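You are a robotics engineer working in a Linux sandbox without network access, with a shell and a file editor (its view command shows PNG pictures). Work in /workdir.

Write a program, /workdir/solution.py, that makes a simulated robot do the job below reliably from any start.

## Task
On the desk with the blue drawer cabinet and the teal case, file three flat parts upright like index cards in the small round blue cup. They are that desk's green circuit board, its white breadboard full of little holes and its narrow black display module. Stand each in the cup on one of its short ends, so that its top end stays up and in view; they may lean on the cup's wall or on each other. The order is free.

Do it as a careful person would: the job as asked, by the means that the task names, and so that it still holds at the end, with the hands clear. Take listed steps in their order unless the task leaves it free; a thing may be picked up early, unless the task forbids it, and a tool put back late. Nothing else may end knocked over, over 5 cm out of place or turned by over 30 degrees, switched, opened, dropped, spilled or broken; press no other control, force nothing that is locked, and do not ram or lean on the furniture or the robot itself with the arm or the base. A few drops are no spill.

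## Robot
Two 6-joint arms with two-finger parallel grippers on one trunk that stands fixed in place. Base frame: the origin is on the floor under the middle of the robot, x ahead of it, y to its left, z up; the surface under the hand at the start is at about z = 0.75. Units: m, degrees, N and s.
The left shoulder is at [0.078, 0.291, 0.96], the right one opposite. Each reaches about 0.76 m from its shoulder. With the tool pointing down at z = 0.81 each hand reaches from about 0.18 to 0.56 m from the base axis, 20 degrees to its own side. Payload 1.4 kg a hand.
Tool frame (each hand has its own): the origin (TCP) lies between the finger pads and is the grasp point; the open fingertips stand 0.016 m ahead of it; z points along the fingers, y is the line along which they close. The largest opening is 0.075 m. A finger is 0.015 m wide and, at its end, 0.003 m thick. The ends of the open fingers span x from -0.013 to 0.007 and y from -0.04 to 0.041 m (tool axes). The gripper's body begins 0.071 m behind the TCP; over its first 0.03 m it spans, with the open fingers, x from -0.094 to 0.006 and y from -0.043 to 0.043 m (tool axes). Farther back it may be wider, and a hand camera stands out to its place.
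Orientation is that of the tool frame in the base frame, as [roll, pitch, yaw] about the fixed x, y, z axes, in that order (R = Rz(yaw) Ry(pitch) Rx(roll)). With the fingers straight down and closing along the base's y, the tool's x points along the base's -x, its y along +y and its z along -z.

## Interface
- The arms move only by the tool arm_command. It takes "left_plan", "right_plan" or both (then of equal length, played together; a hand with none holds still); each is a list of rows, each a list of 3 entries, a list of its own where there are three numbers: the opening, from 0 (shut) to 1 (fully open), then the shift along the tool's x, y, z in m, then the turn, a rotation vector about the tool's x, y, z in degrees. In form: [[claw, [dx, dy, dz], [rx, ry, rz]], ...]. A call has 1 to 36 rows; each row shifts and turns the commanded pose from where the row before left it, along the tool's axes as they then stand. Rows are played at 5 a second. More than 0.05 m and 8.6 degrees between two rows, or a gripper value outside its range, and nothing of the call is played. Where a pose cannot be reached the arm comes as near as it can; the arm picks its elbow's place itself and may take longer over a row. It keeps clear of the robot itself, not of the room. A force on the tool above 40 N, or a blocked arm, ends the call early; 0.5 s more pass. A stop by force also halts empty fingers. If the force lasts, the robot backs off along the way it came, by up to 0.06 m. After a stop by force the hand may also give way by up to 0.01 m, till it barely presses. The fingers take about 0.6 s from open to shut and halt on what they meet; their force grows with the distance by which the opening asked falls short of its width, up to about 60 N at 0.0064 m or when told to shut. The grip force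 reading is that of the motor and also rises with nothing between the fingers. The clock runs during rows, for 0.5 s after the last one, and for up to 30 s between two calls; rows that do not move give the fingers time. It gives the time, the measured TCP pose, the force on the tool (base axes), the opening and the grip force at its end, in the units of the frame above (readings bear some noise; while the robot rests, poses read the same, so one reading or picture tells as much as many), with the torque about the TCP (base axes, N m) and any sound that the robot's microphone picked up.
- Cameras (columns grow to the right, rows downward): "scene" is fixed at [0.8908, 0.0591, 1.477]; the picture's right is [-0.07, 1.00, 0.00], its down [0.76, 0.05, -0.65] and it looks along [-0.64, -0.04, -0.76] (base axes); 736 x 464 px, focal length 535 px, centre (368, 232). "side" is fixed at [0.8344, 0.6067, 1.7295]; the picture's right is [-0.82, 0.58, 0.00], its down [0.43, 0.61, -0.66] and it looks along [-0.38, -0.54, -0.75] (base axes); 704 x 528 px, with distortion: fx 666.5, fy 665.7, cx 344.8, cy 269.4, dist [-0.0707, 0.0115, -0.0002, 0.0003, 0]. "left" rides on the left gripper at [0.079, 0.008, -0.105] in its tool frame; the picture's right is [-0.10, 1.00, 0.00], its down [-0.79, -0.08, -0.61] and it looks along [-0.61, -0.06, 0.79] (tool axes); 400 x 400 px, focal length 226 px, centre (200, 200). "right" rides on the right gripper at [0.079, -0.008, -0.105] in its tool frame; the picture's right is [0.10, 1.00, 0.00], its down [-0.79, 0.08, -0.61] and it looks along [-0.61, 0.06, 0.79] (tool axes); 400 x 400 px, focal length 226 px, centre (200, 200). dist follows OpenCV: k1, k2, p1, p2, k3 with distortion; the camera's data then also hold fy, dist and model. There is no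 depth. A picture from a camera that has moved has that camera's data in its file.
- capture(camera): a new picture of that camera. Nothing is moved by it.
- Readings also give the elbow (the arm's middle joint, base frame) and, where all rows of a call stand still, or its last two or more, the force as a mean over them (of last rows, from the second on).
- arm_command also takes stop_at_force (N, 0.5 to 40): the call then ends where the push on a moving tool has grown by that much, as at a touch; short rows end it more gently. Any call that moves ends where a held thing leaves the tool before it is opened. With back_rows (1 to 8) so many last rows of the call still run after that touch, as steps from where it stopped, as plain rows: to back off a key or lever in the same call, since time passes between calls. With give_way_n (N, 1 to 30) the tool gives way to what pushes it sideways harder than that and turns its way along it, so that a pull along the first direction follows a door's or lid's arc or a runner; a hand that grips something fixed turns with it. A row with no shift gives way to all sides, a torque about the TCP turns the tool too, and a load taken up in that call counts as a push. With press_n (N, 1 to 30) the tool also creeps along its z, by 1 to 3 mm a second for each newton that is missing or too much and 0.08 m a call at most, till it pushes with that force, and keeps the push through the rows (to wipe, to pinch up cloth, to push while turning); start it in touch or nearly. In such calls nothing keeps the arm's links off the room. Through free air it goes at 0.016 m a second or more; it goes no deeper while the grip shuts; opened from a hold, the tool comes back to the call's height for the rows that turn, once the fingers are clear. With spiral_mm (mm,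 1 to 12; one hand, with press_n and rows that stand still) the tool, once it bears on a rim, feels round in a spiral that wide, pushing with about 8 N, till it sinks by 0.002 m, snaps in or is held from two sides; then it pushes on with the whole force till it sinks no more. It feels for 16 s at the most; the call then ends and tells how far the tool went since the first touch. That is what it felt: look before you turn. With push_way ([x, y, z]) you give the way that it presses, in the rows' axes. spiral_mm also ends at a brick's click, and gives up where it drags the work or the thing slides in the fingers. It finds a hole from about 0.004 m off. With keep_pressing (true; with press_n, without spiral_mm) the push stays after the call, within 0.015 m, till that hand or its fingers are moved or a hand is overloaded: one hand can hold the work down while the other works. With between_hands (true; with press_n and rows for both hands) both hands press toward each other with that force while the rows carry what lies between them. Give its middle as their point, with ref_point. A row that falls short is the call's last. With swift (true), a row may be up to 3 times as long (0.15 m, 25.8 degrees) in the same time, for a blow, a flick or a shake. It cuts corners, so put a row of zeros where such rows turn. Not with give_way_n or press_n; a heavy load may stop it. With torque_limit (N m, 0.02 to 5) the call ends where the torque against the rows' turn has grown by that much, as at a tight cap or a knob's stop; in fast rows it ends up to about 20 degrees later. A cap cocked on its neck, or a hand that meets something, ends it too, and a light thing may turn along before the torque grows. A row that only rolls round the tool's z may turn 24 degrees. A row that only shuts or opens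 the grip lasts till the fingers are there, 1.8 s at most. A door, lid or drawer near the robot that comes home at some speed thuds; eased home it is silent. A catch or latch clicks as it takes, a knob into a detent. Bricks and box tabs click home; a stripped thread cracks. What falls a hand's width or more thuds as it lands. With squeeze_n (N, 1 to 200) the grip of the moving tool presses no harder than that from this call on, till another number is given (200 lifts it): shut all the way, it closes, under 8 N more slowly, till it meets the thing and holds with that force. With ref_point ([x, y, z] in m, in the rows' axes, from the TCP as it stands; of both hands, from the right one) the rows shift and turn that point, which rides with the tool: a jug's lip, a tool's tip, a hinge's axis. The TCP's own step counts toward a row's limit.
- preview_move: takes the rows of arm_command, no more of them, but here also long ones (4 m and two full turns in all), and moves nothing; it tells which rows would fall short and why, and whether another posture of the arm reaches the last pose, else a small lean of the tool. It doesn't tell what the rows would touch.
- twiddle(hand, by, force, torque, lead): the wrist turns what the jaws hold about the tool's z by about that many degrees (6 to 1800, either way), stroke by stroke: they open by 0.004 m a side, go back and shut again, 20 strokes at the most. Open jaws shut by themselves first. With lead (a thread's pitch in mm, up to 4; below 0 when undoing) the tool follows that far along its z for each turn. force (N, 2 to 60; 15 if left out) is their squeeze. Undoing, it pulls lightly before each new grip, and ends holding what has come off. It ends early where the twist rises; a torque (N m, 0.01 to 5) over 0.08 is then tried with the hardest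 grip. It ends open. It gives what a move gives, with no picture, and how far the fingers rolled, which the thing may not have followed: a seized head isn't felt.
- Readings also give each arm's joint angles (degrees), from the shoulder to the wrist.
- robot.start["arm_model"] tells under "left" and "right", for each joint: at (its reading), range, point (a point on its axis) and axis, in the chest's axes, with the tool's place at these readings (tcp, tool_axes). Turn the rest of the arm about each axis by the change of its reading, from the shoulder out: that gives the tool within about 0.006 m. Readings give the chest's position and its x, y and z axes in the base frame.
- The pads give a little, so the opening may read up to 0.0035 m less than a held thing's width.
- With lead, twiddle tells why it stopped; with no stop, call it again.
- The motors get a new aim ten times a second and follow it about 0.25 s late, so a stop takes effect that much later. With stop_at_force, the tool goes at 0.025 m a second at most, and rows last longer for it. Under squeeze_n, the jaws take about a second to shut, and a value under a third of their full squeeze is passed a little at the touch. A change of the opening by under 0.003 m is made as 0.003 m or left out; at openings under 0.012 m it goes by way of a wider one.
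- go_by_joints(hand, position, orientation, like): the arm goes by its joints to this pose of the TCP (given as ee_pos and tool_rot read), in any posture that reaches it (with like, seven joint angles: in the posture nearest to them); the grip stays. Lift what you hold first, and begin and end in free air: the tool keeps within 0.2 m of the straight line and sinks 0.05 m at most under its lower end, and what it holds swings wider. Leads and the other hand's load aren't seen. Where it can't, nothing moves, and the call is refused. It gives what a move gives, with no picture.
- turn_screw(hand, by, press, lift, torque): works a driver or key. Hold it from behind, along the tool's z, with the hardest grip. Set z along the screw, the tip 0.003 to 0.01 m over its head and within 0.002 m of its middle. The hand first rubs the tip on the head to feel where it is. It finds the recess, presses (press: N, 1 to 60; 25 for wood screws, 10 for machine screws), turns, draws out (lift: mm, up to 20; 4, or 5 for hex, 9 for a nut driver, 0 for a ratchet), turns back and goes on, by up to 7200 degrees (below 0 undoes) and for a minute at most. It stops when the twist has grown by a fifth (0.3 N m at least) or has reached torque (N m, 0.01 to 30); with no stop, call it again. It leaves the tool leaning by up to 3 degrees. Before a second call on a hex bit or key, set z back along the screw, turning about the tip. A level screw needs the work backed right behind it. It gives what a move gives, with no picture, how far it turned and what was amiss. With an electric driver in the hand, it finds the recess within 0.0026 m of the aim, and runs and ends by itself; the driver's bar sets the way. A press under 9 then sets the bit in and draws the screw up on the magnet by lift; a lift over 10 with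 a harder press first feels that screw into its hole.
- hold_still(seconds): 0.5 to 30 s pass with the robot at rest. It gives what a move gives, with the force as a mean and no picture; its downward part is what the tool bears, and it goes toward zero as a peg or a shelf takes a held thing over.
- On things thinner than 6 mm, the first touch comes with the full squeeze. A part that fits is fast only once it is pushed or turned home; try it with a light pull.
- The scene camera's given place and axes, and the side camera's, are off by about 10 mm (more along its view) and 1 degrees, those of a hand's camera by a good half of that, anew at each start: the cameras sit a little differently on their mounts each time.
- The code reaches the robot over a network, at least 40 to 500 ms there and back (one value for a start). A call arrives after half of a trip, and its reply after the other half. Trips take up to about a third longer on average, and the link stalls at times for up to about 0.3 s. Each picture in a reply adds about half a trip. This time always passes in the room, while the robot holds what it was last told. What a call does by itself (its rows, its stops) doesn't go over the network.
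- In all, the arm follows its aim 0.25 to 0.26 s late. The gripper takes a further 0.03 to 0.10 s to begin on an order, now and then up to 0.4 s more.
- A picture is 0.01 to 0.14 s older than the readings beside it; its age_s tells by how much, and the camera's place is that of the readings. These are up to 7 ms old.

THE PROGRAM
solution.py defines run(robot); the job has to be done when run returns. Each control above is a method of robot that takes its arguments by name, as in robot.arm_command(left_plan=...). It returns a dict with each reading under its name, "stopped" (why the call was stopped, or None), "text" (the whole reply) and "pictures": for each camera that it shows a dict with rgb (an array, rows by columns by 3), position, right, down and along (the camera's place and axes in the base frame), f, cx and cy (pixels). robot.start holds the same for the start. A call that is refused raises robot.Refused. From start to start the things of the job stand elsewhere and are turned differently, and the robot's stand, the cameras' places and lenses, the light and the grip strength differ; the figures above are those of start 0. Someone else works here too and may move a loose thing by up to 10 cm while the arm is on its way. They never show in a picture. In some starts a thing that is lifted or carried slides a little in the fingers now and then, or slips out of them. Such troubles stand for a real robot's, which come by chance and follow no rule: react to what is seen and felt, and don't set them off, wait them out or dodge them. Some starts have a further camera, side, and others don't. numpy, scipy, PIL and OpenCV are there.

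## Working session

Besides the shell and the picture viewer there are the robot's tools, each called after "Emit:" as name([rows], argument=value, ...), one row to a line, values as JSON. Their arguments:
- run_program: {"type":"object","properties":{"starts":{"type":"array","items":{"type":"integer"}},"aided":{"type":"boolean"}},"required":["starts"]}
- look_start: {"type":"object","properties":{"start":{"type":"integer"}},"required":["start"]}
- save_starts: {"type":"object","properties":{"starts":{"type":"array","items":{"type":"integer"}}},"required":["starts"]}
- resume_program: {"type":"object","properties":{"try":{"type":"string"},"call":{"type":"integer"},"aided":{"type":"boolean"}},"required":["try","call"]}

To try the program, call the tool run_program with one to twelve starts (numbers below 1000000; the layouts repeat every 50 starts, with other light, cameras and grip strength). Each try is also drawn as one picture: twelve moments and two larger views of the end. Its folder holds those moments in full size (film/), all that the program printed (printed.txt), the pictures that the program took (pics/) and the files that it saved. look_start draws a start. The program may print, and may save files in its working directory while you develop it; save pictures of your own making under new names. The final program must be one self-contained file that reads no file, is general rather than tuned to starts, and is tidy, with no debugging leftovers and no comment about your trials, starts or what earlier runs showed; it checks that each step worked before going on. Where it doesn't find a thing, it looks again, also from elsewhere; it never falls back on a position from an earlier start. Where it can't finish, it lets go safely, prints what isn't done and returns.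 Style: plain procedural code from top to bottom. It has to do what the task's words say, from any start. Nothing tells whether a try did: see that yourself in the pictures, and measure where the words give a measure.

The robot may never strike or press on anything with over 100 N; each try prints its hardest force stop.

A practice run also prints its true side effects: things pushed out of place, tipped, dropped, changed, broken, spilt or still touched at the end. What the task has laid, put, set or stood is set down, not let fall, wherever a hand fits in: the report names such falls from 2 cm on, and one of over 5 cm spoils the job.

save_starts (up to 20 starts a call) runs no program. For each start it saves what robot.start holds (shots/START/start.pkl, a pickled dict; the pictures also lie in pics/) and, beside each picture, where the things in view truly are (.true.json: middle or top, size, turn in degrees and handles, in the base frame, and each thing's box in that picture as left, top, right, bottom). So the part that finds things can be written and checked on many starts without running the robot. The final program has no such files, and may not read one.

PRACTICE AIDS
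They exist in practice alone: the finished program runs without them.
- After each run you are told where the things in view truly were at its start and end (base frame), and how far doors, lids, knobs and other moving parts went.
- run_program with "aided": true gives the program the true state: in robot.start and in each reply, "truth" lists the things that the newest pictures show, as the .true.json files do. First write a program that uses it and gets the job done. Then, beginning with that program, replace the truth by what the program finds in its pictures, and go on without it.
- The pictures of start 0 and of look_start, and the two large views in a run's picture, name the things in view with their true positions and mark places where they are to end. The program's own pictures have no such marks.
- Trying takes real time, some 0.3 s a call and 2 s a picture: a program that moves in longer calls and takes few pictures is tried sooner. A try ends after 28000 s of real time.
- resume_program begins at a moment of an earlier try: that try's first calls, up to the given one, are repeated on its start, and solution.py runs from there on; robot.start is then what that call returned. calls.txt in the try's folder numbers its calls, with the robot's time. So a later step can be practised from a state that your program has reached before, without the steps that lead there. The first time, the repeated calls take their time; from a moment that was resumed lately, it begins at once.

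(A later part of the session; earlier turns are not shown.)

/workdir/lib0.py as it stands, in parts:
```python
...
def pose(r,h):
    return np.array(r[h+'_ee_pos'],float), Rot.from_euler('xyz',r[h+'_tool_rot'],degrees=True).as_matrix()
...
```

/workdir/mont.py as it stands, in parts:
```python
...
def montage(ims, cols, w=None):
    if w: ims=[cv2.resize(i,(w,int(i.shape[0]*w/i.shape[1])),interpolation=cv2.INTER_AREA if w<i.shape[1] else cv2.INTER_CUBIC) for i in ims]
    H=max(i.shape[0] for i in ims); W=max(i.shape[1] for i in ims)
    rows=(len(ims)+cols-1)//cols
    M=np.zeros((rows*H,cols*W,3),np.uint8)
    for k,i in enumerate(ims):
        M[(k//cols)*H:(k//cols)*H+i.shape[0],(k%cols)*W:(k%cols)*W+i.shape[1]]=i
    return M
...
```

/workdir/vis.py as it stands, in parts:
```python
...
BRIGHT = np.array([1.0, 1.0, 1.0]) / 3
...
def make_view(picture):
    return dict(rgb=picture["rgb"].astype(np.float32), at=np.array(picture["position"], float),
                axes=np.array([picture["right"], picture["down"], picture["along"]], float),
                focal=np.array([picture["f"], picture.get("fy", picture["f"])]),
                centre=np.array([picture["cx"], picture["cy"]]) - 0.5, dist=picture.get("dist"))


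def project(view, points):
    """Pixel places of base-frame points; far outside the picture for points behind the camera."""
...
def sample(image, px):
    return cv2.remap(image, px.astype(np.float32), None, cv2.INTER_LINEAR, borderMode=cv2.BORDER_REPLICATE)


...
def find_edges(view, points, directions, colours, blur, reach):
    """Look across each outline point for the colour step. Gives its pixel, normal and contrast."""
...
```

View /workdir/v/a.png

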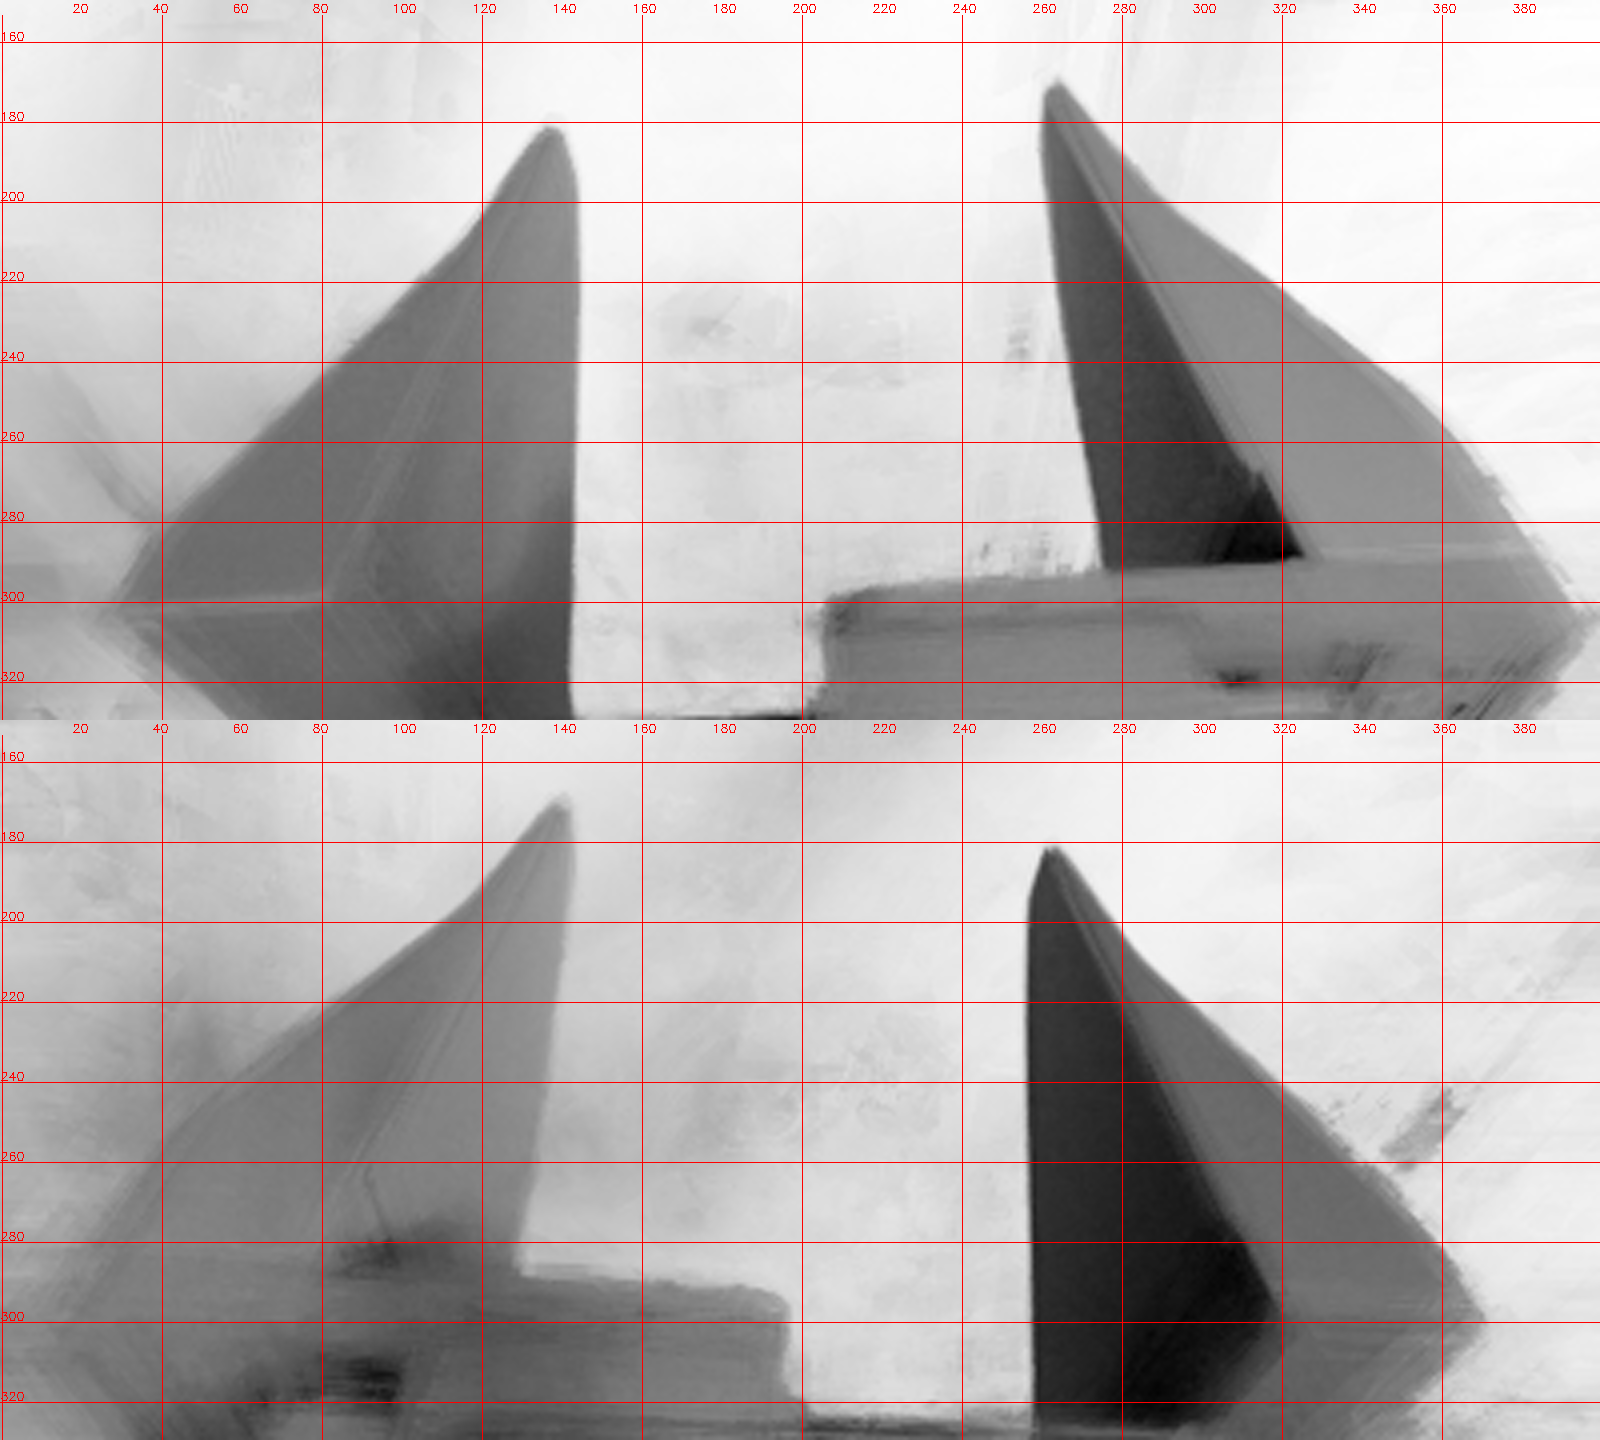

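```bash
cd /workdir; cat > t4.py <<'E'
from vis import *
import pickle, glob
from lib0 import pose
from scipy.optimize import least_squares
from scipy.sparse import lil_matrix
np.set_printoptions(precision=1,suppress=True,linewidth=170)
def toolview(pic,r,h):
    v=make_view(pic); p,R=pose(r,h); v['at']=R.T@(v['at']-p); v['axes']=v['axes']@R; return v
V=[]
for i in range(40):
    s=pickle.load(open(f'shots/{i}/start.pkl','rb'))
    for h in('left','right'): V.append((toolview(s['pictures'][h],s,h),s[h+'_grip_width'],(i,h)))
v=V[1][0]
# triangulate matching outline points of the two fingers in the mean picture
pairs=[((128,275),(258,292)),((137,222),(256.5,236)),((142.5,183),(257,194)),((141.5,169.5),(260.5,181)),((138.5,169),(263.5,181)),((116,196),(285,210)),((55,241),(335,257))]
X=[]
for a,b in pairs:
    f=lambda x: np.r_[project(v,x*[1,-1,1]/1000)-a,project(v,x/1000)-b]
    s=least_squares(f,[0,38,0]); X.append(s.x); print(s.x,s.fun)
X=np.array(X)/1000; X[:,1]-=0.0375; X[:4,1]=0
def pts(X,w):
    P=[];D=[];I=[]
    for sg in(1,-1):
        Y=(X+[0,w/2,0])*[1,sg,1]
        for k in range(len(X)-1):
            n=NS[k]
            for s in (np.arange(n)+.5)/n: P.append(Y[k]+(Y[k+1]-Y[k])*s); D.append(sg*(Y[k+1]-Y[k])/np.linalg.norm(Y[k+1]-Y[k]))
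    return np.array(P),np.array(D)
NS=[7,7,4,2,6,7]
def ap(P,x): return (P-v0)@Rotation.from_rotvec(x[3:],degrees=True).as_matrix().T+v0+x[:3]/1000
v0=np.array([0.079,0,-0.105])
def search(v,P,D):
    g=np.log(cv2.GaussianBlur(v['rgb'].mean(2),(0,0),1.5)+10); G=np.dstack([cv2.Sobel(g,-1,1,0),cv2.Sobel(g,-1,0,1)])/8
    px=project(v,P); al=project(v,P+.001*D)-px; n=np.column_stack([-al[:,1],al[:,0]]); n/=np.linalg.norm(n,axis=1,keepdims=True)
    c=np.stack(np.meshgrid(np.arange(-14,15,1.5),np.arange(-14,15,1.5),np.arange(-24,25,2.5)),-1).reshape(-1,3)@v['axes']
    sc=np.tanh(-(sample(G,project(v,P[None]+c[:,None]/1000))*n).sum(-1)/0.08).mean(1)
    return np.r_[c[np.argmax(sc)],0,0,0],sc.max()
P,D=pts(X,.075); st=[search(v,P,D) for v,w,_ in V]; print(np.sort([s[1] for s in st]).round(2)*100)
keep=[i for i,s in enumerate(st) if s[1]>0.6]; V=[V[i] for i in keep]; x=np.array([st[i][0] for i in keep]); X0=X.copy()
for it,reach in enumerate([.003,.002,.0015,.001]):
    O=[]
    for (v,w,_),xi in zip(V,x):
        P,D=pts(X,w); O.append(find_edges(v,ap(P,xi),D,np.tile(-BRIGHT,(len(P),1)),0.0005,reach))
    def res(z):
        Xz=z[:21].reshape(7,3)/1000; xs=z[21:].reshape(-1,6); out=[]; PP={w:pts(Xz,w)[0] for w in set(a[1] for a in V)}
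        for (v,w,_),xi,(e,n,c,_) in zip(V,xs,O):
            out.append(((e-project(v,ap(PP[w],xi)))*n).sum(1)*np.minimum(c/.2,1)/.4); out.append(xi/[7,7,7,.6,.6,.6])
        out.append(((Xz-X0)*1000/5).ravel()); out.append(Xz[:4,1]*1000/.1)
        return np.concatenate(out)
    m=len(O[0][0])+6; sp=lil_matrix((m*len(V)+25,21+6*len(V))); sp[:,:21]=1
    for i in range(len(V)): sp[i*m:(i+1)*m,21+6*i:27+6*i]=1
    s=least_squares(res,np.r_[X.ravel()*1000,x.ravel()],jac_sparsity=sp,loss='soft_l1',max_nfev=25,x_scale='jac')
    X=s.x[:21].reshape(7,3)/1000; x=s.x[21:].reshape(-1,6); print(it,s.cost/len(V),np.median(np.abs(s.fun))*.4)
print(X*1000); print(len(x),x.mean(0),x.std(0),np.abs(x).max(0)); c=np.array([v['axes']@xi[:3] for (v,_,_),xi in zip(V,x)]); print(c.mean(0),c.std(0),np.abs(c).max(0))
E
time python3 t4.py
```

```text
[-35.7  36.7 -33.3] [-0.3  4.7  0.3 -4.9]
[-16.1  35.5 -10.1] [-0.2  2.7  0.2 -2.8]
[ 1.4 34.6  6.7] [-0.1  0.8  0.1 -0.8]
[ 9.2 35.3  9.2] [-0.1  0.7  0.1 -0.7]
[ 9.7 36.8  8.7] [-0.1  0.7  0.1 -0.7]
[  9.3  42.2 -17.2] [-0.   0.4  0.  -0.4]
[ -1.9  64.2 -37. ] [ 0.1 -1.1 -0.1  1.2]
[41. 46. 46. 55. 55. 59. 60. 61. 61. 62. 63. 63. 63. 64. 65. 66. 66. 67. 68. 68. 68. 69. 69. 69. 69. 70. 70. 70. 70. 70. 71. 71. 72. 72. 73. 73. 73. 74. 74. 74. 74. 75.
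 76. 76. 76. 76. 76. 76. 76. 76. 77. 77. 77. 77. 77. 77. 77. 77. 77. 78. 78. 78. 78. 78. 79. 79. 79. 79. 79. 80. 80. 80. 80. 81. 81. 82. 83. 83. 84. 84.]
0 30.074791052538703 0.13307435215162844
1 14.853864052784266 0.09620588101789551
2 9.827161242876933 0.08818986518737315
3 7.232736438142896 0.08517076092840953
[[-37.7   1.  -25.7]
 [-16.4  -0.3  -0.9]
 [ -4.   -0.2  13.1]
 [  6.8   0.   13.6]
 [  6.1   2.8  11.5]
 [  6.7   6.8 -13.8]
 [  7.9  27.5 -66.3]]
73 [-0.5 -0.1  0.8 -0.2  0.  -0.1] [5.5 3.3 5.4 0.3 0.3 0.4] [13.8 10.  13.7  0.9  0.8  1.5]
[-0.1 -0.1  0.9] [3.4 3.5 6.8] [10.6  7.8 17.3]
real	0m15.763s
user	0m15.528s
sys	0m0.481s
```

```bash
cd /workdir && ls && cat lib0.py
```

```text
crops.py
ev1.py
ev2.py
ev3.py
kin0.py
lib0.py
mont.py
o1.txt
o2.txt
obs.pkl
pics
ref_left.npy
ref_right.npy
runs
shots
solution.py
start0
summ.py
t1.py
t2.py
t3.py
t4.py
v
vis.py
import time, pickle
import numpy as np, cv2
from scipy.spatial.transform import Rotation as Rot
np.set_printoptions(precision=4,suppress=True,linewidth=170)
def pose(r,h):
    return np.array(r[h+'_ee_pos'],float), Rot.from_euler('xyz',r[h+'_tool_rot'],degrees=True).as_matrix()
def tool(yaw,tilt):
    # yaw: heading of the tool's +x side; tilt>0: fingers point toward the +x side
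    return (Rot.from_euler('z',yaw,degrees=True)*Rot.from_euler('y',-tilt,degrees=True)*Rot.from_euler('x',180,degrees=True)).as_matrix()
def rows_to(p0,R0,p1,R1,claw,step=0.03,turn=6.0):
    rv=Rot.from_matrix(R0.T@R1).as_rotvec()
    n=int(max(1,np.ceil(np.linalg.norm(p1-p0)/step),np.ceil(np.degrees(np.linalg.norm(rv))/turn)))
    rows=[];R=R0
    for i in range(n):
        rows.append([claw,list(map(float,R.T@(p1-p0)/n)),list(map(float,np.degrees(rv)/n))])
        R=R@Rot.from_rotvec(rv/n).as_matrix()
    return rows
SIDE={'left':1.0,'right':-1.0}
R_DOWN=np.diag([-1.,1.,-1.])
QLO=np.array([-148,-88,16,-88,-88,-118.]);QHI=np.array([148,118,175,88,88,118.])
def rot(axis,deg): return Rot.from_euler(axis,deg,degrees=True).as_matrix()
def ik(h,p,R):
    w=p-0.1663*R[:,2]-0.044*R[:,0]-np.array([0.06,0.3*SIDE[h],0.96])
    yaw=np.degrees(np.arctan2(w[1],w[0]))
    pitch,a,b=Rot.from_matrix(rot('z',-yaw)@R@R_DOWN).as_euler('YXZ',degrees=True)
    r=np.hypot(w[0],w[1])-0.02+0.074*np.sin(np.radians(pitch)); z=w[2]+0.074*np.cos(np.radians(pitch))
    c=(r*r+z*z-0.264**2-0.2522**2)/(2*0.264*0.2522)
    if abs(c)>1: return None
    bend=np.arccos(c)
    q2=np.degrees(np.arctan2(r,z)-np.arctan2(0.2522*np.sin(bend),0.264+0.2522*c))
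    q3=np.degrees(bend)+13.76
    return np.array([yaw,q2,q3,180+pitch-q2-q3,a,b])
def fk(h,q):
    yaw,q2,q3,q4,a,b=q
    pitch=q2+q3+q4-180; s=np.radians([q2,q2+q3-13.76,pitch])
    L=np.array([0.264,0.2522,-0.074])
    w=np.array([0.02+L@np.sin(s),0,L@np.cos(s)])
    Z=rot('z',yaw); R=Z@Rot.from_euler('YXZ',[pitch,a,b],degrees=True).as_matrix()@R_DOWN
    return Z@w+np.array([0.06,0.3*SIDE[h],0.96])+0.1663*R[:,2]+0.044*R[:,0],R
def margin(h,p,R):
    q=ik(h,p,R)
    return -99 if q is None else float(min((q-QLO).min(),(QHI-q).min()))
class S: pass
def init(robot):
    S.robot=robot; S.r=dict(robot.start); S.cmd={h:pose(robot.start,h) for h in SIDE}; S.claw={h:1.0 for h in SIDE}; S.log=[]
def play(h,poses,claw=None,hold=0,**kw):
    if claw is not None: S.claw[h]=claw
    p,R=S.cmd[h]; rows=[]
    for p1,R1 in poses:
        rows.append([S.claw[h],list(map(float,R.T@(p1-p))),list(map(float,Rot.from_matrix(R.T@R1).as_rotvec(degrees=True)))]); p,R=p1,R1
    rows+=[[S.claw[h],[0,0,0],[0,0,0]]]*hold
    for i in range(0,len(rows),36):
        r=S.robot.arm_command(**{h+'_plan':rows[i:i+36]},**kw); S.r.update(r)
        if r['stopped']: print('STOPPED',r['stopped'])
    S.cmd[h]=(p,R)
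    return r
def line(h,p1,R1=None,step=0.03,turn=6.0):
    p0,R0=S.cmd[h]
    if R1 is None: R1=R0
    rv=Rot.from_matrix(R0.T@R1).as_rotvec()
    n=int(max(1,np.ceil(np.linalg.norm(p1-p0)/step),np.ceil(np.degrees(np.linalg.norm(rv))/turn)))
    return [(p0+(p1-p0)*i/n,R0@Rot.from_rotvec(rv*i/n).as_matrix()) for i in range(1,n+1)]
def jline(h,p1,R1):
    q0=ik(h,*S.cmd[h]);q1=ik(h,p1,R1)
    n=int(np.ceil(max(np.abs(q1-q0).max()/4,np.abs(q1-q0)[:3].max()/2.5,1)))
    return [fk(h,q0+(q1-q0)*i/n) for i in range(1,n+1)]
def err(h,p,R):
    pm,Rm=pose(S.r,h); return p-pm,Rot.from_matrix(R@Rm.T).as_rotvec(degrees=True)
def settle(h,p,R,n=3):
    for k in range(n):
        e,w=err(h,p,R)
        if np.abs(e).max()<0.001 and np.abs(w).max()<0.5: break
        pc,Rc=S.cmd[h]
        play(h,line(h,pc+e,Rot.from_rotvec(w,degrees=True).as_matrix()@Rc),hold=1)
        print('   settle',e*1000,w,'->',*[x for x in (err(h,p,R)[0]*1000,err(h,p,R)[1])])
def show(tag,h):
    r=S.r; pc,Rc=S.cmd[h]; e,w=err(h,pc,Rc)
    print(tag,r['t'],r[h+'_ee_pos'],r[h+'_tool_rot'],'lag',(e*1000).round(1),w.round(1),'F',r[h+'_wrist_force'],r[h+'_torque'],'w',r[h+'_grip_width'],r[h+'_grip_force'],[l for l in r['text'].split('\n') if 'sound' in l or 'heard' in l])
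def snap(cam,tag=''):
    r=S.robot.capture(camera=cam); S.r['truth']=r.get('truth')
    pic=r['pictures'][cam]
    S.log.append(dict(tag=tag,cam=cam,pic=pic,truth=r.get('truth'),r={k:v for k,v in S.r.items() if k not in('pictures','truth','text','arm_model')}))
    return pic
NAMES={'bb':'breadboard','cb':'controller board','dm':'display module','cup':'sorting cup'}
def truth(k):
    c=[t for t in S.r['truth'] if t['name']==NAMES[k] and not(k=='cb' and t['centre'][1]<-0.3)]
    return c[0] if c else None
def dump(): pickle.dump(S.log,open('log.pkl','wb'))
```

```bash
cd /workdir && cat vis.py && cat ev1.py && cat mont.py
```

```text
import cv2
import numpy as np
from scipy.ndimage import gaussian_filter1d
from scipy.spatial.transform import Rotation

DESK = 0.75
UP = np.array([0.0, 0.0, 1.0])
BRIGHT = np.array([1.0, 1.0, 1.0]) / 3
GREEN = np.array([-0.5, 1.0, -0.5])
BLUE = np.array([-0.5, -0.5, 1.0])


def turn(axis, degrees):
    return Rotation.from_euler(axis, degrees, degrees=True).as_matrix()


def heading_of(v):
    return float(np.degrees(np.arctan2(v[1], v[0])))


def rectangle(length, width, z, y=0.0):
    x, w = length / 2, width / 2
    return np.array([[x, y + w, z], [-x, y + w, z], [-x, y - w, z], [x, y - w, z]])


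def circle(radius, z, n=48):
    a = np.linspace(0, 2 * np.pi, n, endpoint=False)
    return np.column_stack([radius * np.cos(a), radius * np.sin(a), np.full(n, z)])


# "outlines": convex point sets, each with the colour that is stronger inside than outside.
HOLES = [rectangle(0.0774, w, 0.009, y) for w, y in
         [(0.0054, -0.0219), (0.0136, -0.00865), (0.0136, 0.00865), (0.0054, 0.0219)]]
SHAPES = {
    "breadboard": dict(
        size=(0.083, 0.0545, 0.009), face=0.009, colour=BRIGHT, blur=0.0012, faint=0.02, margin=0.0, wash=0.006,
        outlines=[(rectangle(0.083, 0.0545, 0.009), BRIGHT)] + [(h, -BRIGHT) for h in HOLES]),
    "display": dict(
        size=(0.080, 0.036, 0.010), face=0.006, colour=BRIGHT, blur=0.0006, faint=0.15, margin=0.008, wash=0.02,
        outlines=[(np.vstack([rectangle(0.080, 0.036, 0.0008), rectangle(0.0715, 0.026, 0.010)]), -BRIGHT),
                  (rectangle(0.065, 0.016, 0.010), BRIGHT)]),
    "circuit board": dict(
        size=(0.070, 0.045, 0.010), face=0.002, colour=GREEN, blur=0.0006, faint=0.05, margin=0.010, wash=0.05,
        outlines=[(rectangle(0.070, 0.045, 0.0012), GREEN)]),
    "cup": dict(
        size=(0.079, 0.079, 0.060), blur=0.0006,
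        outlines=[(np.vstack([circle(0.0392, 0.060), circle(0.0365, 0.0)]), BLUE)]),
}


def make_view(picture):
    return dict(rgb=picture["rgb"].astype(np.float32), at=np.array(picture["position"], float),
                axes=np.array([picture["right"], picture["down"], picture["along"]], float),
                focal=np.array([picture["f"], picture.get("fy", picture["f"])]),
                centre=np.array([picture["cx"], picture["cy"]]) - 0.5, dist=picture.get("dist"))


def project(view, points):
    """Pixel places of base-frame points; far outside the picture for points behind the camera."""
    c = (points - view["at"]) @ view["axes"].T
    xy = np.where(c[..., 2:] > 0.01, c[..., :2] / np.maximum(c[..., 2:], 0.01), 9.0)
    if view["dist"] is not None:
        r2 = np.minimum((xy ** 2).sum(-1, keepdims=True), 1.0)
        xy = xy * (1 + view["dist"][0] * r2 + view["dist"][1] * r2 ** 2)
    return xy * view["focal"] + view["centre"]


def sample(image, px):
    return cv2.remap(image, px.astype(np.float32), None, cv2.INTER_LINEAR, borderMode=cv2.BORDER_REPLICATE)


def visible(view, px):
    height, width = view["rgb"].shape[:2]
    ok = (px > 1).all(-1) & (px < [width - 2, height - 2]).all(-1)
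    if "hidden" in view:
        ok &= ~view["hidden"][np.clip(px[..., 1], 0, height - 1).astype(int), np.clip(px[..., 0], 0, width - 1).astype(int)]
    return ok


def outline_points(view, outlines, place, spacing=0.004):
    """Points along the outlines as this view sees them: place in the thing's frame, direction, colour."""
    points, directions, colours = [], [], []
    for corners, colour in outlines:
        px = project(view, corners @ place[1].T + place[0])
        ring = corners[cv2.convexHull(px.astype(np.float32), returnPoints=False)[:, 0]]
        for a, b in zip(ring, np.roll(ring, -1, axis=0)):
            length = np.linalg.norm(b - a)
            n = int(round(length / spacing))
            for s in (np.arange(n) + 0.5) / max(n, 1):
                points.append(a + (b - a) * s)
                directions.append((b - a) / length)
                colours.append(colour)
    return np.array(points), np.array(directions), np.array(colours)


def find_edges(view, points, directions, colours, blur, reach):
    """Look across each outline point for the colour step. Gives its pixel, normal and contrast."""
    px = project(view, points)
    along = project(view, points + 0.001 * directions) - px
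    normal = np.column_stack([-along[:, 1], along[:, 0]])
    normal /= np.linalg.norm(normal, axis=1, keepdims=True) + 1e-9
    scale = view["focal"][0] / np.linalg.norm(points.mean(0) - view["at"])
    sigma = max(0.8, blur * scale)
    reach = max(1.5, reach * scale)
    steps = np.arange(-np.ceil(2 * reach + 6 * sigma), np.ceil(2 * reach + 6 * sigma) + 1) / 2
    strip = np.mean([sample(view["rgb"], (px + k * along)[:, None] + steps[None, :, None] * normal[:, None])
                     for k in (-1.7, -0.85, 0, 0.85, 1.7)], axis=0)
    rise = gaussian_filter1d((strip * colours[:, None]).sum(-1), 2 * sigma, axis=1, order=1) * 5 * sigma
    rise /= gaussian_filter1d(strip.mean(-1), 8 * sigma, axis=1) + 15
    peak = (rise >= np.roll(rise, 1, 1)) & (rise > np.roll(rise, -1, 1)) & (np.abs(steps) <= reach)
    best = np.clip(np.argmax(np.where(peak, rise * (1 - 0.5 * (steps / reach) ** 2), -9), 1), 1, len(steps) - 2)
    i = np.arange(len(px))
    before, top, after = rise[i, best - 1], rise[i, best], rise[i, best + 1]
    shift = steps[best] + np.clip(0.25 * (after - before) / np.maximum(2 * top - before - after, 1e-6), -0.25, 0.25)
    seen = visible(view, px + 2 * sigma * normal) & visible(view, px - 2 * sigma * normal)
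    return px + shift[:, None] * normal, normal, np.where(peak[i, best] & seen, np.maximum(top, 0), 0), seen


def fit_place(view, shape, guess, spread, reaches=(0.006, 0.004, 0.002, 0.001, 0.001)):
    """Fit a shape's place (position, rotation) to the picture's edges.

    spread: how far the guess may be off, as x, y, z in m and turns about them in degrees.
    Gives the place and the share of the visible outline that the picture bears out."""
    weight = 1 / (np.array(spread, float) * [1, 1, 1, *[np.pi / 180] * 3]) ** 2
    p, R = guess
    for reach in reaches:
        local, directions, colours = outline_points(view, shape["outlines"], (p, R))
        edge, normal, contrast, seen = find_edges(view, local @ R.T + p, directions @ R.T, colours, shape["blur"], reach)
        if (contrast > 0).sum() < 8:
            return guess, 0.0
        trust = np.minimum(contrast / np.percentile(contrast[contrast > 0], 50), 1) ** 2
        scale = view["focal"][0] / np.linalg.norm(p - view["at"])
        for slack in np.linspace(max(0.5, 0.7 * reach * scale), max(0.4, 0.15 * reach * scale), 4):
            arms = local @ R.T
            px = project(view, arms + p)
            miss = ((edge - px) * normal).sum(1)
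            moves = list(np.eye(3)) + [np.cross(axis, arms) for axis in np.eye(3)]
            J = np.column_stack([((project(view, arms + p + 1e-4 * m) - px) * normal).sum(1) for m in moves]) / 1e-4
            w = trust / (1 + (miss / slack) ** 2) ** 2 / max(0.5, slack) ** 2
            off = np.concatenate([p - guess[0], Rotation.from_matrix(R @ guess[1].T).as_rotvec()])
            step = np.linalg.solve(J.T @ (J * w[:, None]) + np.diag(weight), J.T @ (w * miss) - weight * off)
            p, R = p + step[:3], Rotation.from_rotvec(step[3:]).as_matrix() @ R
    good = (np.abs(miss) < 1.0) & (contrast > 0.02) & (trust > 0.1)
    view["last"] = (local, edge, miss, trust, good, normal)
    return (p, R), float(good.sum() / max(seen.sum(), 0.5 * len(seen)))


def desk_grid(centre, half, cell, z):
    xs, ys = [np.arange(c - h, c + h, cell) for c, h in zip(centre, half)]
    return np.stack(np.broadcast_arrays(xs[:, None], ys[None, :], z), -1)


def pattern(shape, yaw, cell):
    """What a part looks like from above at this yaw, and the window in which that holds."""
    length, width, _ = shape["size"]
    n = int(np.hypot(length / 2 + shape["margin"], width / 2 + shape["margin"]) / cell) + 1
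    xy = np.stack(np.meshgrid(*[np.arange(-n, n + 1) * cell] * 2, indexing="ij"), -1) @ turn("z", yaw)[:2, :2]
    image = np.zeros(xy.shape[:2], np.float32)
    for corners, colour in shape["outlines"]:
        low, high = corners[:, :2].min(0), corners[:, :2].max(0)
        inside = np.clip(np.minimum(xy - low, high - xy).min(-1) / (1.5 * cell) + 0.5, 0, 1)
        image += inside * np.sign(colour @ shape["colour"])
    window = (np.abs(xy) < np.array([length, width]) / 2 + shape["margin"] - 0.0005).all(-1).astype(np.float32)
    image = (image - (image * window).sum() / window.sum()) * window
    return image / np.sqrt((image ** 2).sum() * window.sum()), window / window.sum()


def match_part(view, name, centre, half, yaws, count=3, cell=0.0015):
    """The places on the desk that look most like this part: (likeness, position, yaw), best first."""
    shape = SHAPES[name]
    grid = desk_grid(centre, half, cell, DESK + shape["face"])
    px = project(view, grid)
    seen = visible(view, px).astype(np.float32)
    image = (np.log(sample(cv2.GaussianBlur(view["rgb"], (0, 0), 0.7), px) + 15) @ shape["colour"]).astype(np.float32)
    wash = shape["wash"] / cell
    image = (image - cv2.GaussianBlur(image * seen, (0, 0), wash) / (cv2.GaussianBlur(seen, (0, 0), wash) + 1e-6)) * seen
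    best, best_yaw = np.zeros_like(image), np.zeros_like(image)
    for yaw in yaws:
        kernel, window = pattern(shape, yaw, cell)
        spread = cv2.filter2D(image ** 2, -1, window) - cv2.filter2D(image, -1, window) ** 2
        likeness = cv2.filter2D(image, -1, kernel) / np.sqrt(np.maximum(spread, 0) + shape["faint"] ** 2)
        best_yaw[likeness > best] = yaw
        best = np.maximum(best, likeness)
    best *= seen
    found = []
    for _ in range(count):
        i = np.unravel_index(np.argmax(best), best.shape)
        found.append((float(best[i]), np.array([*grid[i][:2], DESK]), float(best_yaw[i])))
        best[np.linalg.norm(grid - grid[i], axis=-1) < 0.03] = 0
    return found
from vis import *
import pickle, json, glob, sys, time
N={'breadboard':'breadboard','display':'display module','circuit board':'controller board','cup':'sorting cup'}
def truths(i):
    th={}
    for f in glob.glob(f'shots/{i}/pics/*.true.json'):
        for t in json.load(open(f))['things']:
            c=t.get('centre',t.get('top'))
            if t['name']=='controller board' and c[1]<-0.3: continue
            th[t['name'].replace('spare','sorting')]=(np.array(c),t.get('yaw'))
    return {k:th[v] for k,v in N.items()}
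if __name__=='__main__':
  cam=sys.argv[1]
  for i in range(int(sys.argv[2]),int(sys.argv[3])):
    s=pickle.load(open(f'shots/{i}/start.pkl','rb')); v=make_view(s['pictures'][cam]); T=truths(i); out=f'{i:2d}'; t0=time.time()
    for name in ['breadboard','display','circuit board']:
        c=match_part(v,name,(0.5,-0.05),(0.35,0.4),np.arange(0,180,5 if name=='breadboard' else 10),count=4)
        g=[];b=[]
        for sc,p,yaw in c:
            (p2,R2),sup=fit_place(v,SHAPES[name],(p,turn('z',yaw)),(.01,.01,.003,1,1,10))
            (g if np.linalg.norm(p[:2]-T[name][0][:2])<0.035 else b).append((sc,sup,np.linalg.norm(p2[:2]-T[name][0][:2])*1000))
        out+=' | '+('%.2f %.2f e%2.0f'%g[0] if g else '     MISS    ')+' / %.2f %.2f'%max(b,key=lambda x:x[0]*x[1])[:2]
    print(out,'%.1fs'%(time.time()-t0))
import sys, cv2, numpy as np, pickle
def montage(ims, cols, w=None):
    if w: ims=[cv2.resize(i,(w,int(i.shape[0]*w/i.shape[1])),interpolation=cv2.INTER_AREA if w<i.shape[1] else cv2.INTER_CUBIC) for i in ims]
    H=max(i.shape[0] for i in ims); W=max(i.shape[1] for i in ims)
    rows=(len(ims)+cols-1)//cols
    M=np.zeros((rows*H,cols*W,3),np.uint8)
    for k,i in enumerate(ims):
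        M[(k//cols)*H:(k//cols)*H+i.shape[0],(k%cols)*W:(k%cols)*W+i.shape[1]]=i
    return M
if __name__=='__main__':
    cam=sys.argv[1]; a,b=int(sys.argv[2]),int(sys.argv[3])
    ims=[]
    for i in range(a,b):
        s=pickle.load(open(f'shots/{i}/start.pkl','rb'))
        im=s['pictures'][cam]['rgb'][:,:,::-1].copy()
        cv2.putText(im,str(i),(5,25),0,0.9,(0,255,255),2)
        ims.append(im)
    cv2.imwrite(f'v/m_{cam}_{a}.png',montage(ims,int(sys.argv[4]),int(sys.argv[5])))
```

```bash
cd /workdir && cat ev2.py && cat t4.py && sed -n '/^def run/,$p' solution.py && ls runs
```

```text
from vis import *
import pickle, sys, glob
from lib0 import ik, pose
from mont import montage
np.set_printoptions(precision=1,suppress=True,linewidth=170)
K={'bb':('breadboard','breadboard'),'dm':('display','display module'),'cb':('circuit board','controller board')}
def draw(v,p,k=4,half=60):
    local,edge,miss,trust,good,normal=v['last']; c=project(v,p).astype(int); x0,y0=np.clip(c-half,0,np.array(v['rgb'].shape[1::-1])-2*half)
    im=cv2.resize((255*(v['rgb'][y0:y0+2*half,x0:x0+2*half,::-1]/255)**0.7).astype(np.uint8),None,fx=k,fy=k,interpolation=cv2.INTER_CUBIC)
    for e,g,m,n in zip(edge,good,miss,normal):
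        q=((e-m*n-[x0,y0]+0.5)*k-0.5).round().astype(int); cv2.circle(im,tuple(map(int,q)),1,(0,255,255) if g else (0,0,255),-1)
    return im
if __name__=='__main__':
  ims=[]; obs=[]
  for f in sys.argv[1:]:
    print(f)
    for e in pickle.load(open(f+'/log.pkl','rb')):
        if e['tag'][:2] not in K or e['tag'][3:] not in('hover','low','down'): continue
        name,tn=K[e['tag'][:2]]; v=make_view(e['pic'])
        t=[t for t in e['truth'] if t['name']==tn and t['centre'][1]>-0.3][0]; c=np.array(t['centre']); c[2]=DESK
        sc,p,yaw=match_part(v,name,c[:2],(0.1,0.1),t['yaw']+np.arange(-10,11,5),count=1)[0]
        (p2,R2),sup=fit_place(v,SHAPES[name],(p,turn('z',yaw)),(.02,.02,.015,4,4,10))
        w=Rotation.from_matrix(R2@turn('z',-t['yaw'])).as_rotvec(degrees=True)
        print(e['tag'].ljust(8),'%.2f %.2f'%(sc,sup),'dp',(p2-c)*1000,'rot',w,'q',ik('right',*pose(e['r'],'right')).round())
        ims.append(draw(v,p2,2.5)); obs.append((f,name,e['r'],e['pic']['position'],v['axes'],p2,R2,c,t['yaw'],sup))
  pickle.dump(obs,open('obs.pkl','wb'))
  cv2.imwrite('v/a.png',montage(ims[::3][:24],6))
from vis import *
import pickle, glob
from lib0 import pose
from scipy.optimize import least_squares
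from scipy.sparse import lil_matrix
np.set_printoptions(precision=1,suppress=True,linewidth=170)
def toolview(pic,r,h):
    v=make_view(pic); p,R=pose(r,h); v['at']=R.T@(v['at']-p); v['axes']=v['axes']@R; return v
V=[]
for i in range(40):
    s=pickle.load(open(f'shots/{i}/start.pkl','rb'))
    for h in('left','right'): V.append((toolview(s['pictures'][h],s,h),s[h+'_grip_width'],(i,h)))
v=V[1][0]
# triangulate matching outline points of the two fingers in the mean picture
pairs=[((128,275),(258,292)),((137,222),(256.5,236)),((142.5,183),(257,194)),((141.5,169.5),(260.5,181)),((138.5,169),(263.5,181)),((116,196),(285,210)),((55,241),(335,257))]
X=[]
for a,b in pairs:
    f=lambda x: np.r_[project(v,x*[1,-1,1]/1000)-a,project(v,x/1000)-b]
    s=least_squares(f,[0,38,0]); X.append(s.x); print(s.x,s.fun)
X=np.array(X)/1000; X[:,1]-=0.0375; X[:4,1]=0
def pts(X,w):
    P=[];D=[];I=[]
    for sg in(1,-1):
        Y=(X+[0,w/2,0])*[1,sg,1]
        for k in range(len(X)-1):
            n=NS[k]
            for s in (np.arange(n)+.5)/n: P.append(Y[k]+(Y[k+1]-Y[k])*s); D.append(sg*(Y[k+1]-Y[k])/np.linalg.norm(Y[k+1]-Y[k]))
    return np.array(P),np.array(D)
NS=[7,7,4,2,6,7]
def ap(P,x): return (P-v0)@Rotation.from_rotvec(x[3:],degrees=True).as_matrix().T+v0+x[:3]/1000
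v0=np.array([0.079,0,-0.105])
def search(v,P,D):
    g=np.log(cv2.GaussianBlur(v['rgb'].mean(2),(0,0),1.5)+10); G=np.dstack([cv2.Sobel(g,-1,1,0),cv2.Sobel(g,-1,0,1)])/8
    px=project(v,P); al=project(v,P+.001*D)-px; n=np.column_stack([-al[:,1],al[:,0]]); n/=np.linalg.norm(n,axis=1,keepdims=True)
    c=np.stack(np.meshgrid(np.arange(-14,15,1.5),np.arange(-14,15,1.5),np.arange(-24,25,2.5)),-1).reshape(-1,3)@v['axes']
    sc=np.tanh(-(sample(G,project(v,P[None]+c[:,None]/1000))*n).sum(-1)/0.08).mean(1)
    return np.r_[c[np.argmax(sc)],0,0,0],sc.max()
P,D=pts(X,.075); st=[search(v,P,D) for v,w,_ in V]; print(np.sort([s[1] for s in st]).round(2)*100)
keep=[i for i,s in enumerate(st) if s[1]>0.6]; V=[V[i] for i in keep]; x=np.array([st[i][0] for i in keep]); X0=X.copy()
for it,reach in enumerate([.003,.002,.0015,.001]):
    O=[]
    for (v,w,_),xi in zip(V,x):
        P,D=pts(X,w); O.append(find_edges(v,ap(P,xi),D,np.tile(-BRIGHT,(len(P),1)),0.0005,reach))
    def res(z):
        Xz=z[:21].reshape(7,3)/1000; xs=z[21:].reshape(-1,6); out=[]; PP={w:pts(Xz,w)[0] for w in set(a[1] for a in V)}
        for (v,w,_),xi,(e,n,c,_) in zip(V,xs,O):
            out.append(((e-project(v,ap(PP[w],xi)))*n).sum(1)*np.minimum(c/.2,1)/.4); out.append(xi/[7,7,7,.6,.6,.6])
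        out.append(((Xz-X0)*1000/5).ravel()); out.append(Xz[:4,1]*1000/.1)
        return np.concatenate(out)
    m=len(O[0][0])+6; sp=lil_matrix((m*len(V)+25,21+6*len(V))); sp[:,:21]=1
    for i in range(len(V)): sp[i*m:(i+1)*m,21+6*i:27+6*i]=1
    s=least_squares(res,np.r_[X.ravel()*1000,x.ravel()],jac_sparsity=sp,loss='soft_l1',max_nfev=25,x_scale='jac')
    X=s.x[:21].reshape(7,3)/1000; x=s.x[21:].reshape(-1,6); print(it,s.cost/len(V),np.median(np.abs(s.fun))*.4)
print(X*1000); print(len(x),x.mean(0),x.std(0),np.abs(x).max(0)); c=np.array([v['axes']@xi[:3] for (v,_,_),xi in zip(V,x)]); print(c.mean(0),c.std(0),np.abs(c).max(0))
def run(robot):
    init(robot)
    rng=np.random.default_rng(int(robot.start['right_ee_pos'][0]*1e4))
    T={k:truth(k) for k in NAMES}
    for h in SIDE:
        q=ik(h,*S.cmd[h]); goq(h,[q[0],-30,100,70,0,0]); goq(h,[-25*SIDE[h],-40,90,80,0,0])
    snap('scene','parked'); snap('left','parked'); snap('right','parked')
    h='right'
    for k in ['bb','dm','cb']:
        t=T[k]; c=np.array(t['centre']); L,W,_=t['size']; n=0
        for trial in range(200):
            yaw=t['yaw']+180*rng.integers(2); a=rng.choice([20,20,20,10,0,-15,-30])
            R=tool(yaw,a); d=np.array([np.cos(np.radians(yaw)),np.sin(np.radians(yaw)),0])
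            tip=c-d*(L/2-0.010)*np.sign(a+.1); tip[2]=0.75
            p=tip-R@np.array([-0.003,0,0.016])
            if min(margin(h,p+[0,0,z],R) for z in(0.05,0.1))<3: continue
            if n==0:
                q=ik(h,p+[0,0,0.1],R); q[3]-=25; q[1]-=10; goq(h,q)
            play(h,jline(h,p+[0,0,0.1],R),hold=1); snap(h,k+' hover')
            play(h,line(h,p+[0,0,0.055],R),hold=1); snap(h,k+' low')
            play(h,line(h,p+[0,0,0.1],R)); n+=1
            if n==3: break
        q=ik(h,*S.cmd[h]); q[3]-=20; q[1]-=10; goq(h,q)
    c=np.array(T['cup']['centre']); rad=np.degrees(np.arctan2(c[1]+0.3,c[0]-0.06))
    for dy,back,z,a in [(0,0.06,0.90,-45),(0,0.02,0.89,-55),(-25,0.04,0.88,-55),(20,0.05,0.90,-50),(0,0.08,0.87,-55)]:
        R=tool(rad+180+dy,a); u=np.array([np.cos(np.radians(rad+dy)),np.sin(np.radians(rad+dy)),0])
        p=c-u*back; p[2]=z
        if margin(h,p,R)>2: play(h,jline(h,p,R),hold=1); snap(h,'cup')
    play(h,[],claw=0.5,hold=4); snap(h,'half'); play(h,[],claw=0.0,hold=4); snap(h,'shut')
    dump()
003_start0
004_start8
005_start13
005_start16
005_start2
005_start27
```

View /workdir/start0/pics/000_scene.png

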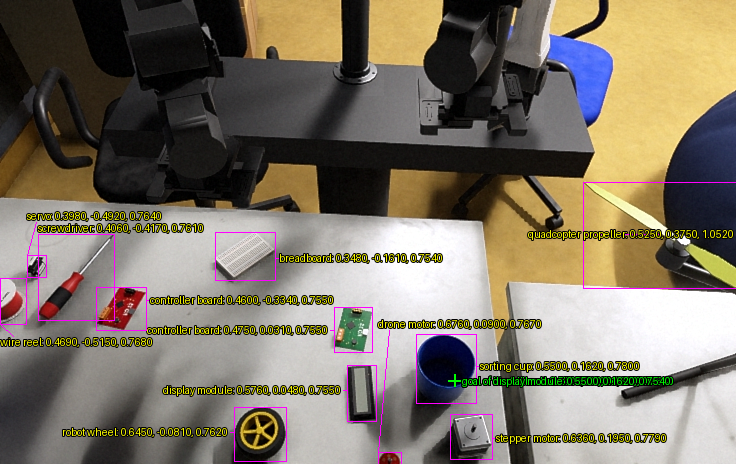

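```bash
cd /workdir && export OMP_NUM_THREADS=1 && python mont.py scene 0 12 3 640 && python - <<'E'
import pickle,cv2
from mont import montage
ims=[]
for s in (2,13,16,27):
    for e in pickle.load(open(f'runs/005_start{s}/log.pkl','rb')):
        if e['tag'] in('cup',): ims.append(e['pic']['rgb'][:,:,::-1].copy())
print(len(ims))
cv2.imwrite('v/a.png',montage(ims,5,360))
E
```

```text
20
```

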